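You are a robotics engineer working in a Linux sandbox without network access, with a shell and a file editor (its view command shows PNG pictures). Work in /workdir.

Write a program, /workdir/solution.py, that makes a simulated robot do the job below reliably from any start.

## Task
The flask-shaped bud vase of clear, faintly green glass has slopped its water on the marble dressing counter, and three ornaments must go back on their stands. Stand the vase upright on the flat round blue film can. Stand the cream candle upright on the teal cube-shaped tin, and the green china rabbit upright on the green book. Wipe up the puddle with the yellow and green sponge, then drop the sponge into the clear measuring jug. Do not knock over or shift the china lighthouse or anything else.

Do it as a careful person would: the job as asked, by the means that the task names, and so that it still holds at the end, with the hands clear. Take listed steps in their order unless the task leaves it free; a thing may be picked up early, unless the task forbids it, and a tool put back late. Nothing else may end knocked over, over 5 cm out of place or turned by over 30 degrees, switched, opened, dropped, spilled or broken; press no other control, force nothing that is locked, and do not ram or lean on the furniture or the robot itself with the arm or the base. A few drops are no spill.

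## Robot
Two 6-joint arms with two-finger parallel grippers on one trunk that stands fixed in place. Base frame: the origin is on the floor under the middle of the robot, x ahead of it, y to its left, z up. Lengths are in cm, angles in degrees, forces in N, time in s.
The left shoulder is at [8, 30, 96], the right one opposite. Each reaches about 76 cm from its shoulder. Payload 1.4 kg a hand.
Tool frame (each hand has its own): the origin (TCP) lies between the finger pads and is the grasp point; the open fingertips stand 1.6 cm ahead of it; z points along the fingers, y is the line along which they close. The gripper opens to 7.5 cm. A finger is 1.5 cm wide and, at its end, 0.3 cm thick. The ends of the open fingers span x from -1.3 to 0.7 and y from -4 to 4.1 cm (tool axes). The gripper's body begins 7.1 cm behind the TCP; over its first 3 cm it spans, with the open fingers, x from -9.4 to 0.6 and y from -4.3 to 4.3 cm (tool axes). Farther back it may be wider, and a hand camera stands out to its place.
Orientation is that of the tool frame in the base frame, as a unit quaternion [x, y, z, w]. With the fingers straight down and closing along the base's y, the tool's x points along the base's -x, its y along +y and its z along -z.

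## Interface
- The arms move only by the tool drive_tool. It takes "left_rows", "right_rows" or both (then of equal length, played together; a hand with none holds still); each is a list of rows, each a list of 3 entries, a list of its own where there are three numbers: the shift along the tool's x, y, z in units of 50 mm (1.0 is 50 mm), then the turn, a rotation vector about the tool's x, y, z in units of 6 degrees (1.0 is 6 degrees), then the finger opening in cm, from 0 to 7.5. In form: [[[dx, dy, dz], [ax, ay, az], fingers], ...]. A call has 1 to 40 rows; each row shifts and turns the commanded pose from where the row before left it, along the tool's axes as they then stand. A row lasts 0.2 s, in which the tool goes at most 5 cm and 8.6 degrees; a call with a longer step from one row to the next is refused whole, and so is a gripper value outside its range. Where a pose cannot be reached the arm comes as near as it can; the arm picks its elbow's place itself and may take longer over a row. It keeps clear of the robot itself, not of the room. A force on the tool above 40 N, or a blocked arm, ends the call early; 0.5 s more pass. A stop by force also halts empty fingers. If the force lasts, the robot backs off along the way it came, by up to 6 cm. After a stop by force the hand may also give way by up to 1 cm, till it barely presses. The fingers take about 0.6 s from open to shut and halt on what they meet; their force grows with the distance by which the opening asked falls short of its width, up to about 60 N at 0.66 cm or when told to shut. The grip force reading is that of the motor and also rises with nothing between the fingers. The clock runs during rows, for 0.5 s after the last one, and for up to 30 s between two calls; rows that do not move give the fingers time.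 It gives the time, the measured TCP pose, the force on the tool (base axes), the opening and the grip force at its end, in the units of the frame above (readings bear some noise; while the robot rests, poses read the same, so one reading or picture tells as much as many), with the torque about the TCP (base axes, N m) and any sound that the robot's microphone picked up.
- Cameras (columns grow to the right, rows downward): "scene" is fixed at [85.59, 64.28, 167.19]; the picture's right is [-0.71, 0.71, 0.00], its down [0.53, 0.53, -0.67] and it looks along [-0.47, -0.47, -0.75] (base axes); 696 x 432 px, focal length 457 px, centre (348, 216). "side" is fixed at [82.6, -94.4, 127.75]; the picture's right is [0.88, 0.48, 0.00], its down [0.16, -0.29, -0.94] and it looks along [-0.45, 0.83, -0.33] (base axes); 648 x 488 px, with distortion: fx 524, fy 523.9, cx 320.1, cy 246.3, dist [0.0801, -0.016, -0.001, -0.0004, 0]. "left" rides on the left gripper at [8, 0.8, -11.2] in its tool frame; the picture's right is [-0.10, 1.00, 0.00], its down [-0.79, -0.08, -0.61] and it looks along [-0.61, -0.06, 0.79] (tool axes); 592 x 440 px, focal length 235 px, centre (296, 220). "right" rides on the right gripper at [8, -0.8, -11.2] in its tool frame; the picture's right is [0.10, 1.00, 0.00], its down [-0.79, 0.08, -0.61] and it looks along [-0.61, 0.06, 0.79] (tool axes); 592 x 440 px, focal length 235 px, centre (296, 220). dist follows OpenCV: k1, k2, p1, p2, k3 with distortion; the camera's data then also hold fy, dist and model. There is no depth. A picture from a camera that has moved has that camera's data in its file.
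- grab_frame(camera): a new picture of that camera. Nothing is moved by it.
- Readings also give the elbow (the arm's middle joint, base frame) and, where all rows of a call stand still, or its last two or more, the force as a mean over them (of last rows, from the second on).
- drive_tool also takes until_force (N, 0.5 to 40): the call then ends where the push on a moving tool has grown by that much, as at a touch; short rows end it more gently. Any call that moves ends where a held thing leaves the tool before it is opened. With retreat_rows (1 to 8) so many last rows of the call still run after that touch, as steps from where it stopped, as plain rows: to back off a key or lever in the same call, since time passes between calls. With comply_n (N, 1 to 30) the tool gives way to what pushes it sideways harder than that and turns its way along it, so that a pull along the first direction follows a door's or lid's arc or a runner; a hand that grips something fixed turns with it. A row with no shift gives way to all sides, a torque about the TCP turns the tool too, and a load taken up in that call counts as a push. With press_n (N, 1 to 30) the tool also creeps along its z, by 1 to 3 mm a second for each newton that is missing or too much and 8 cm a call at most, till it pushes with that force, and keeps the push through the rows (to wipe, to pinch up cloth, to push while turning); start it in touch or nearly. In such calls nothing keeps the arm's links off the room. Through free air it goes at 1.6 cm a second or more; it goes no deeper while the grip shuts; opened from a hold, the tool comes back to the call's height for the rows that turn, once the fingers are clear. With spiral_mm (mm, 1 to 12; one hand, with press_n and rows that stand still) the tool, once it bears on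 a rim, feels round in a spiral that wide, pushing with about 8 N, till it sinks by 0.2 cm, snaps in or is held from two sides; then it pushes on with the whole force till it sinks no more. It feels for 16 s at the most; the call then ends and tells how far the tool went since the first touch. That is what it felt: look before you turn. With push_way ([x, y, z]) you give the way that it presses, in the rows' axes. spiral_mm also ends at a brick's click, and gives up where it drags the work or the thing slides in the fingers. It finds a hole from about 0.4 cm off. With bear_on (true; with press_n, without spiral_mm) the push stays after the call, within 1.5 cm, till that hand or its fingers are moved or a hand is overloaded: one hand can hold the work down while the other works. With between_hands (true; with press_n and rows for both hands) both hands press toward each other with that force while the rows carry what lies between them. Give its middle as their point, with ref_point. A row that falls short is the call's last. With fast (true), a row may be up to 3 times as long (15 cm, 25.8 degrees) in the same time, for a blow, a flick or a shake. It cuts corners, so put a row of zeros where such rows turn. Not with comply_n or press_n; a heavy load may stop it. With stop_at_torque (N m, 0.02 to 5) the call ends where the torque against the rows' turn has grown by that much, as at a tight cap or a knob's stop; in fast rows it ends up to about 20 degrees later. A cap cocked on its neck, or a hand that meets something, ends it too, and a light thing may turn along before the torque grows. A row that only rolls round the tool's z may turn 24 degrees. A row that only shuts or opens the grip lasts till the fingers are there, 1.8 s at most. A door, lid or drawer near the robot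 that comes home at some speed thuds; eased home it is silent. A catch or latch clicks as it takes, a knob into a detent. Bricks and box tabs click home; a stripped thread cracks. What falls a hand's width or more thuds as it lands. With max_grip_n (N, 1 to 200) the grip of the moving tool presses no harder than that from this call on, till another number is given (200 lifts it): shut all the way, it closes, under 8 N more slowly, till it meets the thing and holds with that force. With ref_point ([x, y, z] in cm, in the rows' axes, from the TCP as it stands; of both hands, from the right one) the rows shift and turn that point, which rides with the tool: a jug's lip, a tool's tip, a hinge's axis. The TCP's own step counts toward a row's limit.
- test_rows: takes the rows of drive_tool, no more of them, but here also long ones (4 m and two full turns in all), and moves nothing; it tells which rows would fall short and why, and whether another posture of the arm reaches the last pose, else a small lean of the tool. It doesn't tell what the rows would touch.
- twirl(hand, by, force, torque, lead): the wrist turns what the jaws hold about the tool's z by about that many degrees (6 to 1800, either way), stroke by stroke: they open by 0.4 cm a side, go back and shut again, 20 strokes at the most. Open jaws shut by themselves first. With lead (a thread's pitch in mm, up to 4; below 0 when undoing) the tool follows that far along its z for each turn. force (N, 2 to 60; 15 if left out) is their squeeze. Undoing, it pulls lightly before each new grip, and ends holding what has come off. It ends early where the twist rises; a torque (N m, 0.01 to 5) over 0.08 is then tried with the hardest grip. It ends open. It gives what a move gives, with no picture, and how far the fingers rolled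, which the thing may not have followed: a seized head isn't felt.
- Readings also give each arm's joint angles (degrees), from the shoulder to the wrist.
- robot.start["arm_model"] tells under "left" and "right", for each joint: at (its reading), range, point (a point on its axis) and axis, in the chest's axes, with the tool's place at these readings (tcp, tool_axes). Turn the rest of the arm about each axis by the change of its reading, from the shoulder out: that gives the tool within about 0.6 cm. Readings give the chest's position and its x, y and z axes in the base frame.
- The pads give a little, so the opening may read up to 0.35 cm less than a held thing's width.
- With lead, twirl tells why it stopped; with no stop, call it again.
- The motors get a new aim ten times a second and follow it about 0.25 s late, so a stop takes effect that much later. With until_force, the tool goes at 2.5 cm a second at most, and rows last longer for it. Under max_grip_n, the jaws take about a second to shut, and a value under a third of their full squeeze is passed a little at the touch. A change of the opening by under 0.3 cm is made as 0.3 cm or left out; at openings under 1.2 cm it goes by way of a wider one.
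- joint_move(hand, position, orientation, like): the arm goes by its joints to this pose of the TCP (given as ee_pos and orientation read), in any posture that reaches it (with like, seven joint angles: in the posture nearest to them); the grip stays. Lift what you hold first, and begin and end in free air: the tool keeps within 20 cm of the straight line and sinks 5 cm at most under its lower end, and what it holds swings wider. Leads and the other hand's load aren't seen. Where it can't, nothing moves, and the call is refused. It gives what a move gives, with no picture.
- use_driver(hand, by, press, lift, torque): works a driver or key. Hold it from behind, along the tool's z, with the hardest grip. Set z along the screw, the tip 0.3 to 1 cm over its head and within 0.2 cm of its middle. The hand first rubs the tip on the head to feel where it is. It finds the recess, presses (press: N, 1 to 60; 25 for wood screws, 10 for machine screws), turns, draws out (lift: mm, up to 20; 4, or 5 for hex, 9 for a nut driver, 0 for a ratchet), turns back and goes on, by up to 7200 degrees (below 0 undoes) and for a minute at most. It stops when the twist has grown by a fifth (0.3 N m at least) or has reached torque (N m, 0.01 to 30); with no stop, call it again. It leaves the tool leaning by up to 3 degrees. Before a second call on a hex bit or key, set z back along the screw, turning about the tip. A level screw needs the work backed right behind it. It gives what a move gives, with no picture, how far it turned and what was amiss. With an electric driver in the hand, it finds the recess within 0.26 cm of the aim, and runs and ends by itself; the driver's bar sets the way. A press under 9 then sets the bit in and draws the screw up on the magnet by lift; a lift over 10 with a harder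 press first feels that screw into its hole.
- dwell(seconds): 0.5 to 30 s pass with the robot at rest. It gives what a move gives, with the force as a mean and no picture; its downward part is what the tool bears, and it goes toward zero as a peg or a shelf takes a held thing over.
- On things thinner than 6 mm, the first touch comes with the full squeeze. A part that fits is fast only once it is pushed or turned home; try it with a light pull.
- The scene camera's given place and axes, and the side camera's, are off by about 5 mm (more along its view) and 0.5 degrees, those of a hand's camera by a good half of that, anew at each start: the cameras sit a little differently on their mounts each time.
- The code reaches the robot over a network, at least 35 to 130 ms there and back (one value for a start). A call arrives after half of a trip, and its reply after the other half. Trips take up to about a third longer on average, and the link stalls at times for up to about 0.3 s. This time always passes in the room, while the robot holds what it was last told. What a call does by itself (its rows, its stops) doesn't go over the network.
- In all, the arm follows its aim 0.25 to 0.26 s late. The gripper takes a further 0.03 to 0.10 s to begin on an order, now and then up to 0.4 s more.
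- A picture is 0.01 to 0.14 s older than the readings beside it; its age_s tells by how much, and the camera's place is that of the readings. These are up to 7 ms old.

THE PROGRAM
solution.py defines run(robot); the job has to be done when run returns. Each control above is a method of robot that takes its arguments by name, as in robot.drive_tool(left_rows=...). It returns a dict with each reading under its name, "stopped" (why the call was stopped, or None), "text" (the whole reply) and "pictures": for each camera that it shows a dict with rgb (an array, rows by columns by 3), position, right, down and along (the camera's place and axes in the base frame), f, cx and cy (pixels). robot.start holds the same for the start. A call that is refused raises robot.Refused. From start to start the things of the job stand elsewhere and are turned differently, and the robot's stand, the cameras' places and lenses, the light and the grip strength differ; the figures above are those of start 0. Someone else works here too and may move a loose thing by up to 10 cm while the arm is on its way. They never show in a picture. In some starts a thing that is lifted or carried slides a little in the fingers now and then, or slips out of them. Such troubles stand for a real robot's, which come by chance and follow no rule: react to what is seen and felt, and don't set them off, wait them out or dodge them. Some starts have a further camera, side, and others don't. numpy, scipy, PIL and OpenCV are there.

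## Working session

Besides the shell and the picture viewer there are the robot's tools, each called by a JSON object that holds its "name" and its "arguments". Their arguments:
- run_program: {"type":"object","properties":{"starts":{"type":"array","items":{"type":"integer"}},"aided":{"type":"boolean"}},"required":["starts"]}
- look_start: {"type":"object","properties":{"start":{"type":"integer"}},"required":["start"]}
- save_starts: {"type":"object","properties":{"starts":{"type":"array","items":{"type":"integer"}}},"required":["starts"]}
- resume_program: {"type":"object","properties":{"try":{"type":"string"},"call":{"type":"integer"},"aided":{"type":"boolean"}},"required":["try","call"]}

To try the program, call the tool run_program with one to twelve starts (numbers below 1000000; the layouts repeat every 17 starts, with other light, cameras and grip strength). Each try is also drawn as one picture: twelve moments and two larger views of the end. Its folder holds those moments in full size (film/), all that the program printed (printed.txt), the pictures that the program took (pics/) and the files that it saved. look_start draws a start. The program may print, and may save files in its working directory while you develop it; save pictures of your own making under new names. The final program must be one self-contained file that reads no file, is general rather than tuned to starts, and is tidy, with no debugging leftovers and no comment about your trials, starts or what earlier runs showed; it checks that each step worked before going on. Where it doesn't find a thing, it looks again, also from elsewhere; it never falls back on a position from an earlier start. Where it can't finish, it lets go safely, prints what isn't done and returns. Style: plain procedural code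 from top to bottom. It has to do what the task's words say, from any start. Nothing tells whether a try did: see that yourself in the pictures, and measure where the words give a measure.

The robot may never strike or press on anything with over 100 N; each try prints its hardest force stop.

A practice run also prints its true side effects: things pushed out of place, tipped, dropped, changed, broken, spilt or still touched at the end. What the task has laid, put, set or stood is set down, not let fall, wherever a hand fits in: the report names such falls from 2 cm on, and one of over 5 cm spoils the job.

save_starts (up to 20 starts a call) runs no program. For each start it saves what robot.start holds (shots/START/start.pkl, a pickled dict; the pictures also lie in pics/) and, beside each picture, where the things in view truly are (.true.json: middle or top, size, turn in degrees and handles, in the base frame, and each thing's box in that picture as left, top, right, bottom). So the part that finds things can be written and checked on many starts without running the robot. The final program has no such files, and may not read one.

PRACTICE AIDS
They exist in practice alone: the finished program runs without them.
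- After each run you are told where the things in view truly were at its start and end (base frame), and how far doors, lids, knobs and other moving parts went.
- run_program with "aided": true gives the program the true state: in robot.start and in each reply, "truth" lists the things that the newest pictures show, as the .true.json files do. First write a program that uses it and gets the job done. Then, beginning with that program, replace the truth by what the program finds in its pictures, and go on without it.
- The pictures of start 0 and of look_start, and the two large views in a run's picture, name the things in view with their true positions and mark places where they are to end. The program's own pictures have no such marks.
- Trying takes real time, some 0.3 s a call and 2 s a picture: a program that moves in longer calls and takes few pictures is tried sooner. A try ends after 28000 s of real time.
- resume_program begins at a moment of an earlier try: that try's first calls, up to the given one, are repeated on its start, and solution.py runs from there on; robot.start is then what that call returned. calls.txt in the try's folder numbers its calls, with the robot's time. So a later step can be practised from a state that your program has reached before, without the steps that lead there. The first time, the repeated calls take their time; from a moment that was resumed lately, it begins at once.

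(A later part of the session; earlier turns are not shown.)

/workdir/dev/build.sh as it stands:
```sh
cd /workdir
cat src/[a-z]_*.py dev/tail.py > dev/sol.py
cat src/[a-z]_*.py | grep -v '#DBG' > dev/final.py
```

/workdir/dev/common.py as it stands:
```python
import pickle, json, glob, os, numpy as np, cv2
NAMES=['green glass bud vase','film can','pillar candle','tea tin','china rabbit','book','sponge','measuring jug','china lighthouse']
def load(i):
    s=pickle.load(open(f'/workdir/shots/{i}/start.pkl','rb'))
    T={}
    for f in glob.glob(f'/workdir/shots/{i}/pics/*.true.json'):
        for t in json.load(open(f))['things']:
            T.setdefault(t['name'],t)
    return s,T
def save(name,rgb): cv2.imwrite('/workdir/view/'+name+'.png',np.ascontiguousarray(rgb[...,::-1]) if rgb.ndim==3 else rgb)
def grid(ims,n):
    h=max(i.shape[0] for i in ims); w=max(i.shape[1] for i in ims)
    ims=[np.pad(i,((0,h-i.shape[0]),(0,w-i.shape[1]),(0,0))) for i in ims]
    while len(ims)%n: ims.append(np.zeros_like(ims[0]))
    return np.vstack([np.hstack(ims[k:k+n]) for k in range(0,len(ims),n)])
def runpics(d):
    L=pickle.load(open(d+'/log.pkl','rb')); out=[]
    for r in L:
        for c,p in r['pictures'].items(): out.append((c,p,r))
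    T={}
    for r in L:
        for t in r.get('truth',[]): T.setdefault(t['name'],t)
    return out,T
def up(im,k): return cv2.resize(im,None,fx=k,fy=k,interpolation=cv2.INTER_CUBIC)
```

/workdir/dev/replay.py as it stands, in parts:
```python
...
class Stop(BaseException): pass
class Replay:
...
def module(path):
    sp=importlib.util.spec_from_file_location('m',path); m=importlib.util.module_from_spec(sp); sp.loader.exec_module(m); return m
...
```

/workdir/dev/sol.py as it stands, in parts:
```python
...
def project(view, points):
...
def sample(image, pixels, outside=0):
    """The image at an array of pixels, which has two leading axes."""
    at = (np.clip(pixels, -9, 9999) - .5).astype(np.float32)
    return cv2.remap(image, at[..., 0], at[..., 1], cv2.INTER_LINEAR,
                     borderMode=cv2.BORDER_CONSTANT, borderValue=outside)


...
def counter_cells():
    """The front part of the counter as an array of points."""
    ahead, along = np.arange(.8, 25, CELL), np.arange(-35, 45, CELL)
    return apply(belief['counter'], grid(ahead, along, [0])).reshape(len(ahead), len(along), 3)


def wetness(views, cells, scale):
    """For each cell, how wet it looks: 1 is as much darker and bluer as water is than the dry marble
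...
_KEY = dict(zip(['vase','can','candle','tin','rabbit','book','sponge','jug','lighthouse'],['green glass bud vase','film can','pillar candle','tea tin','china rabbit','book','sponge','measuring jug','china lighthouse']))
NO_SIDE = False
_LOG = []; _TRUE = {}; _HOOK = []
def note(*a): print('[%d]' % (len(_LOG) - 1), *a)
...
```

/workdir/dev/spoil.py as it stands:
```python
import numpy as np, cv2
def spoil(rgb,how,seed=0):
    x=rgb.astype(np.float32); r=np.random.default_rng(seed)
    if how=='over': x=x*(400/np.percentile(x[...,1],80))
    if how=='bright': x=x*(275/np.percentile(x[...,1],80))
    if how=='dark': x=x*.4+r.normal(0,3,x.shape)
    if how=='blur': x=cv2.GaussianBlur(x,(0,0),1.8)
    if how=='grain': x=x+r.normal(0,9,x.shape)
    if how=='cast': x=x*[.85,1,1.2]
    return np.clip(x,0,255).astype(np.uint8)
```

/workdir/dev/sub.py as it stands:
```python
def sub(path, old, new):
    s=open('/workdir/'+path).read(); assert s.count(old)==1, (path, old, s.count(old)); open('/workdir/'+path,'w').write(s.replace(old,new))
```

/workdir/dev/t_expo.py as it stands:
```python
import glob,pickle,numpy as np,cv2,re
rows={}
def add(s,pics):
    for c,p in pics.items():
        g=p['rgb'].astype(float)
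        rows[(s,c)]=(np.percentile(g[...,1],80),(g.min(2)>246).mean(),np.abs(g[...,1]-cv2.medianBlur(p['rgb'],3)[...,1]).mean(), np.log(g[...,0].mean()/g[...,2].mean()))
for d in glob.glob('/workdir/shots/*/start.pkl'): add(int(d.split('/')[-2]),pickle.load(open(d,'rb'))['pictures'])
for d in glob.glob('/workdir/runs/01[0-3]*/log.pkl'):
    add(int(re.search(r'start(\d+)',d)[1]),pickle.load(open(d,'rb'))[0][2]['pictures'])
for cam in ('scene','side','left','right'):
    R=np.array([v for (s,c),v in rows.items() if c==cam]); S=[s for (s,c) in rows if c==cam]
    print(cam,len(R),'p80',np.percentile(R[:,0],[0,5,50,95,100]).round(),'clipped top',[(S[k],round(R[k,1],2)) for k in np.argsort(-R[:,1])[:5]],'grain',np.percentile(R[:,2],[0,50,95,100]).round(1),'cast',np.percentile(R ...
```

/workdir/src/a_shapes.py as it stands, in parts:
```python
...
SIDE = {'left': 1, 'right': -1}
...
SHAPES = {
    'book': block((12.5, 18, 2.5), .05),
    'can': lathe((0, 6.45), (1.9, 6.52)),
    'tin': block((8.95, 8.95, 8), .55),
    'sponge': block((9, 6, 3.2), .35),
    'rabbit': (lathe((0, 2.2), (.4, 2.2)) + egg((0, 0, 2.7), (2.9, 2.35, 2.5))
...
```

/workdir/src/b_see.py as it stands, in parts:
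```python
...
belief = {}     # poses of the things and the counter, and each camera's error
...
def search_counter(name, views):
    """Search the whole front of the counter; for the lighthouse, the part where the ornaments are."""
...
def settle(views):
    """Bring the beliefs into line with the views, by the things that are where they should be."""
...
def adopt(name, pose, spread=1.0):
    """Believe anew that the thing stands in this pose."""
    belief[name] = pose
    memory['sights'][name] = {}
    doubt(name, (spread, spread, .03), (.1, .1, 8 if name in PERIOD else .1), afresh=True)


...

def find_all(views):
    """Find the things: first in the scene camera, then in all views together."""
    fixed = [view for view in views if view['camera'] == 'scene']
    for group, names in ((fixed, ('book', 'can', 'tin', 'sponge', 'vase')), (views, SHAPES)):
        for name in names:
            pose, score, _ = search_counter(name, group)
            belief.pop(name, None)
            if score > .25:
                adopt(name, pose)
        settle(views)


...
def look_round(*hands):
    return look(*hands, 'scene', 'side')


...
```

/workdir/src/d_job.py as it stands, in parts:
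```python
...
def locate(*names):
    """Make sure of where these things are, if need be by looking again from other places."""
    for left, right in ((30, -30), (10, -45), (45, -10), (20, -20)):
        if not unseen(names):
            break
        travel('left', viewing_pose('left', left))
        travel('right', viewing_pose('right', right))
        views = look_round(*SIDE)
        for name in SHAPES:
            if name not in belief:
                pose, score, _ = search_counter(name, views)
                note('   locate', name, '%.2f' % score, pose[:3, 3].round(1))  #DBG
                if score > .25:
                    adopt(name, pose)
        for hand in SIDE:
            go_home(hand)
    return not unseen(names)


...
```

```bash
cd /workdir/dev; python t_expo.py; cat > t_sheet.py <<'E'
import glob,pickle,numpy as np,cv2,sys
import common as C
S=sorted(int(d.split('/')[-2]) for d in glob.glob('/workdir/shots/*/start.pkl')); S=[s for s in S if s>1000]
ims=[]
for s in S:
    p=pickle.load(open(f'/workdir/shots/{s}/start.pkl','rb'))['pictures']
    ims.append(np.hstack([cv2.resize(p[c]['rgb'],(128,90),interpolation=cv2.INTER_AREA) for c in ('scene','left','right')]))
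C.save('a',C.grid(ims,4))
E
python t_sheet.py
```

```text
scene 122 p80 [114. 150. 177. 201. 228.] clipped top [(180008, np.float64(0.08)), (230012, np.float64(0.02)), (987654, np.float64(0.01)), (280017, np.float64(0.01)), (38, np.float64(0.01))] grain [1.1 2.6 4.  4.5] cast [0.12 0.3  0.48] darkest [28, 70, 170007]
side 122 p80 [100. 144. 166. 193. 208.] clipped top [(230012, np.float64(0.02)), (100005, np.float64(0.01)), (410028, np.float64(0.01)), (64, np.float64(0.01)), (300022, np.float64(0.0))] grain [1.1 1.9 2.9 3.2] cast [0.2  0.28 0.55] darkest [320020, 250014, 41]
left 122 p80 [105. 136. 172. 203. 254.] clipped top [(270016, np.float64(0.22)), (20, np.float64(0.03)), (160006, np.float64(0.0)), (230012, np.float64(0.0)), (72, np.float64(0.0))] grain [0.5 1.3 2.4 3. ] cast [0.18 0.33 0.59] darkest [54, 490036, 350023]
right 122 p80 [140. 145. 178. 205. 255.] clipped top [(100005, np.float64(0.33)), (260015, np.float64(0.2)), (987654, np.float64(0.0)), (20, np.float64(0.0)), (37, np.float64(0.0))] grain [0.5 1.5 2.8 3.2] cast [0.13 0.32 0.48] darkest [120002, 47, 53]
```

View /workdir/view/a.png

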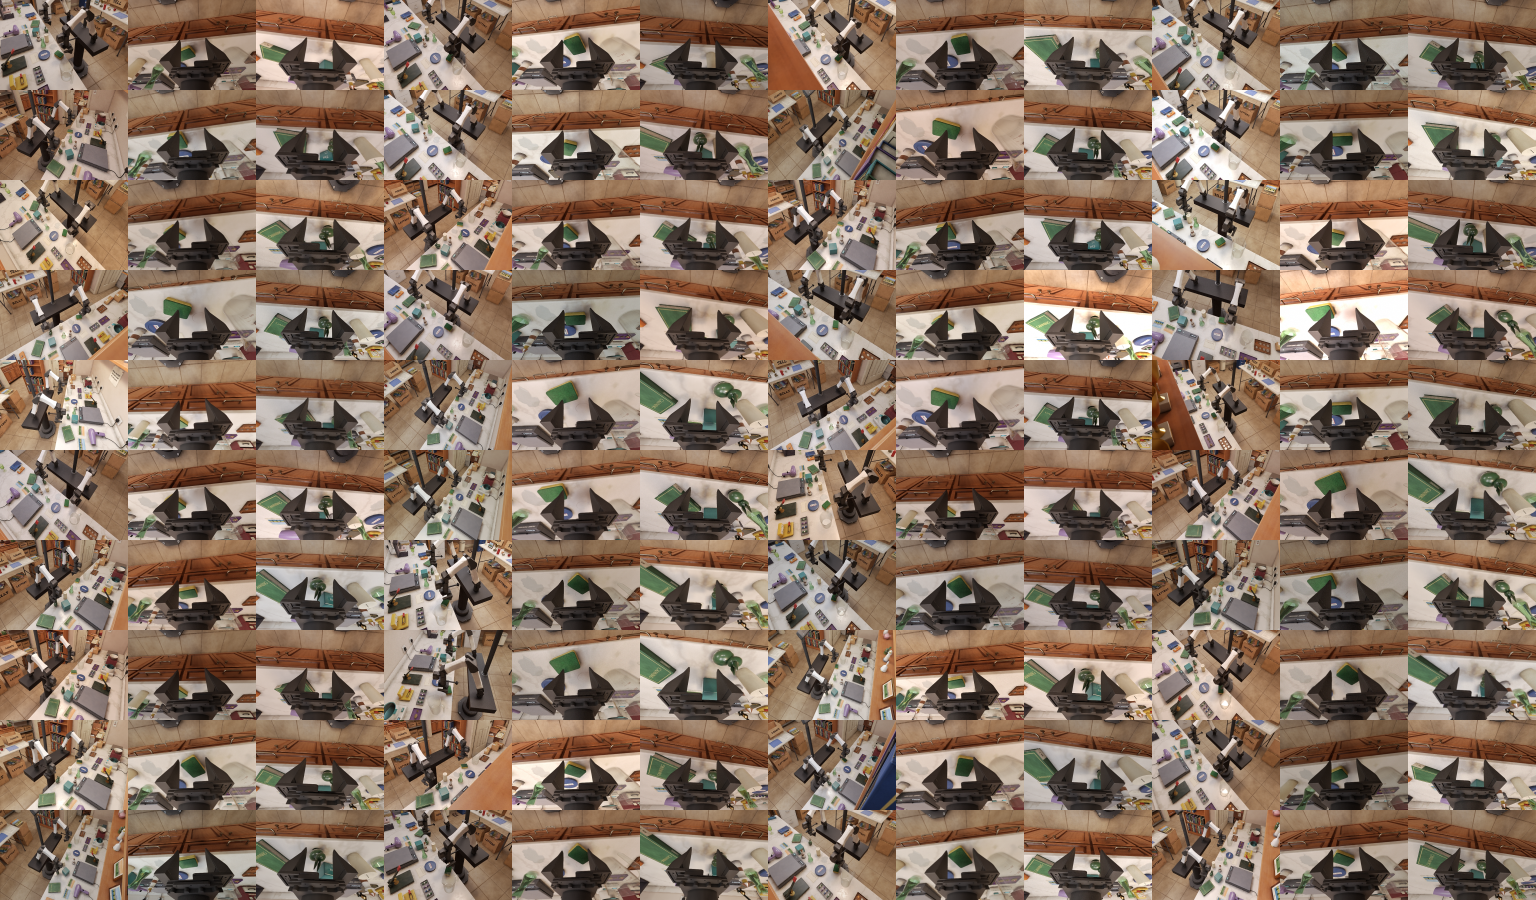

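```bash
cd /workdir/dev; python - <<'E'
import pickle,numpy as np
for s,p in [(100005,pickle.load(open('/workdir/runs/013_start100005/log.pkl','rb'))[0][2]['pictures'])]+[(s,pickle.load(open(f'/workdir/shots/{s}/start.pkl','rb'))['pictures']) for s in (260015,270016,180008,110001,120002,130003,140004)]:
    print(s,{c:(np.median(p[c]['rgb'][10:70,200:400],axis=(0,1)),np.median(p[c]['rgb'][395:430,250:350],axis=(0,1))) for c in ('left','right')})
from sub import sub
sub('src/b_see.py','''def find_all(views):
    """Find the things: first in the scene camera, then in all views together."""
    fixed = [view for view in views if view['camera'] == 'scene']
    for group, names in ((fixed, ('book', 'can', 'tin', 'sponge', 'vase')), (views, SHAPES)):
        for name in names:
            pose, score, _ = search_counter(name, group)
            belief.pop(name, None)
            if score > .25:
                adopt(name, pose)
        settle(views)
''','''def find(names, views, least):
    """Search afresh for these things, and believe in those that score at least so much."""
    for name in names:
        pose, score, _ = search_counter(name, views)
        note('   find', name, len(views), '%.2f' % score, pose[:3, 3].round(1))  #DBG
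        belief.pop(name, None)
        if score > least:
            adopt(name, pose)


def find_missing(views):
    find([name for name in SHAPES if name not in belief], views, .25)


def find_all(views):
    """Find the things: the plainest in the scene camera first, then all in all views together."""
    find(('book', 'can', 'tin', 'sponge', 'vase'), [view for view in views if view['camera'] == 'scene'], .35)
    settle(views)
    find(SHAPES, views, .3)
    settle(views)
    find_missing(views)
''')
sub('src/d_job.py','''        views = look_round(*SIDE)
        for name in SHAPES:
            if name not in belief:
                pose, score, _ = search_counter(name, views)
                note('   locate', name, '%.2f' % score, pose[:3, 3].round(1))  #DBG
                if score > .25:
                    adopt(name, pose)
        for hand''','''        find_missing(look_round(*SIDE))
        for hand''')
E
sed -i "s/x\*(400\/np.percentile(x\[...,1\],80))/x*(330\/np.percentile(x[...,1],80))/" spoil.py; sh build.sh; cd /workdir/dev; timeout 560 python t_find.py 013 none over:sc over:le over:ri dark:lerisc blur:lerisc
```

```text
100005 {'left': (array([190., 154., 119.]), array([51., 44., 42.])), 'right': (array([255., 255., 238.]), array([113. ,  95. ,  85.5]))}
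260015 {'left': (array([145., 115.,  88.]), array([47., 42., 39.])), 'right': (array([233., 191., 158.]), array([85., 72., 66.]))}
270016 {'left': (array([241., 191., 151.]), array([64., 54., 53.])), 'right': (array([169., 136., 110.]), array([49., 39., 36.]))}
180008 {'left': (array([134., 107.,  82.]), array([40., 36., 35.])), 'right': (array([185., 157., 127.]), array([55., 47., 41.]))}
110001 {'left': (array([143., 110.,  83.]), array([36., 29., 27.])), 'right': (array([194., 156., 126.]), array([55., 45., 41.]))}
120002 {'left': (array([168., 133., 103.]), array([39., 33., 32.])), 'right': (array([138., 115.,  94.]), array([35., 29., 25.]))}
130003 {'left': (array([144., 115.,  90.]), array([34., 28., 27.])), 'right': (array([168., 144., 119.]), array([57., 48., 43.]))}
140004 {'left': (array([142., 123., 100.]), array([42., 40., 40.])), 'right': (array([156., 134., 112.]), array([44., 37., 33.]))}
== none min/median score book 0.95/0.97 can 0.77/0.85 tin 0.78/0.88 spon 0.92/0.94 rabb 0.39/0.58 vase 0.76/0.92 cand 0.72/0.78 ligh 0.55/0.67 jug 0.62/0.74
== over:sc min/median score book 0.81/0.87 can 0.56/0.74 tin 0.51/0.77 spon 0.86/0.94 rabb 0.41/0.55 vase 0.58/0.80 cand 0.67/0.75 ligh 0.60/0.68 jug 0.39/0.61
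   100005 ['rabbit']  
   200017  {'jug': np.float64(75.3)} 
   400001  {'jug': np.float64(1.4)} 
   600020  {'jug': np.float64(1.2)} 
== over:le min/median score book 0.90/0.96 can 0.71/0.82 tin 0.73/0.82 spon 0.92/0.94 rabb 0.34/0.55 vase 0.67/0.81 cand 0.62/0.67 ligh 0.57/0.69 jug 0.55/0.73
   100005 ['rabbit'] {'candle': np.float64(2.6)} 
   600020   ('puddle', array([42., 35.]), np.float64(48.0))
   987654   ('puddle', array([42., 36.]), np.float64(36.75))
== over:ri min/median score book 0.89/0.96 can 0.72/0.80 tin 0.59/0.87 spon 0.90/0.95 rabb 0.42/0.57 vase 0.67/0.84 cand 0.66/0.70 ligh 0.54/0.67 jug 0.62/0.71
   100005 ['rabbit']  
== dark:lerisc min/median score book 0.75/0.94 can 0.69/0.78 tin 0.66/0.82 spon 0.85/0.90 rabb 0.36/0.54 vase 0.54/0.83 cand 0.42/0.49 ligh 0.35/0.50 jug 0.56/0.68
   100005 ['rabbit', 'candle']  ('puddle', None, 0)
   654321 ['candle']  
   700003 ['rabbit']  
== blur:lerisc min/median score book 0.95/0.97 can 0.77/0.86 tin 0.61/0.84 spon 0.80/0.92 rabb 0.40/0.51 vase 0.80/0.94 cand 0.65/0.77 ligh 0.36/0.46 jug 0.52/0.72
   100005 ['rabbit', 'lighthouse']  
   123456  {'jug': np.float64(1.2)} 
   200017 ['lighthouse']  
   500011 ['lighthouse']  
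   600020 ['lighthouse']  
   654321 ['lighthouse']  
   800009 ['lighthouse']  
   900024 ['lighthouse']  
   987654 ['lighthouse']  
```

```bash
cd /workdir/dev; cat > t_wet.py <<'E'
"""t_wet.py RUN case : the wetness map of the survey, per view and together"""
from replay import *
from spoil import spoil
ims=[]
for run in sys.argv[2:]:
    case=sys.argv[1]; how,_,cams=case.partition(':')
    m=module('/workdir/dev/sol.py'); log=pickle.load(open(f'/workdir/runs/{run}/log.pkl','rb'))[:12]
    m.NO_SIDE='NO_SIDE = True' in open(f'/workdir/runs/{run}/solution.py').read()
    for n,k,r in log:
        for c,p in r.get('pictures',{}).items():
            if c[:2] in cams: p['rgb']=spoil(p['rgb'],how)
    so=sys.stdout
    def hook(views):
        cells=m.counter_cells()
        for vs in [[v] for v in views]+[views]:
            wet,seen=m.wetness(vs,cells,4.5)
            im=np.clip(wet*160+60,0,255).astype(np.uint8); im=np.dstack([im,im,np.where(seen,im,120)]).astype(np.uint8)
            top=m.sample(vs[0]['rgb'],m.project(vs[0],cells))
            ims.append(np.vstack([top,im]))
        raise Stop()
    m._HOOK.append(hook)
    try: m.run(Replay(log))
    except Stop: pass
    sys.stdout=so
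C.save('a',C.grid(ims,4))
E
python t_wet.py over:le 013_start600020 013_start987654 013_start123456
```

```text
(no output)
```

View /workdir/view/a.png

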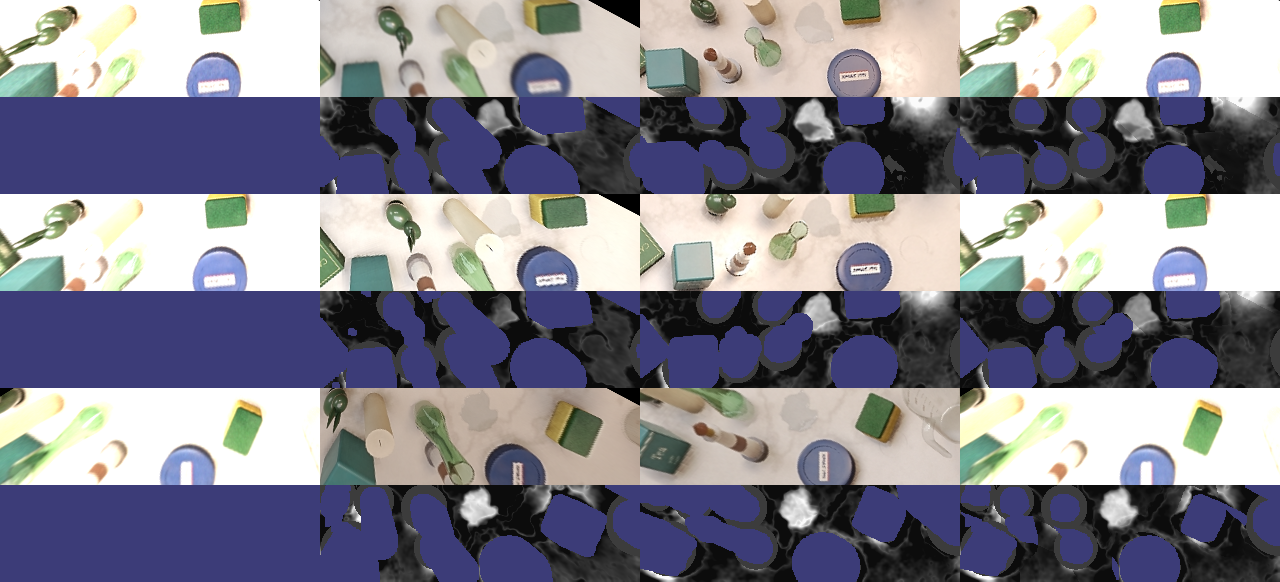

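```bash
cd /workdir; sh dev/build.sh; sed 's/^NO_SIDE = False/NO_SIDE = True/' dev/sol.py > solution.py; python -c "import ast;ast.parse(open('solution.py').read())"; grep -n '^NO_SIDE' solution.py
```

```text
1526:NO_SIDE = True
```

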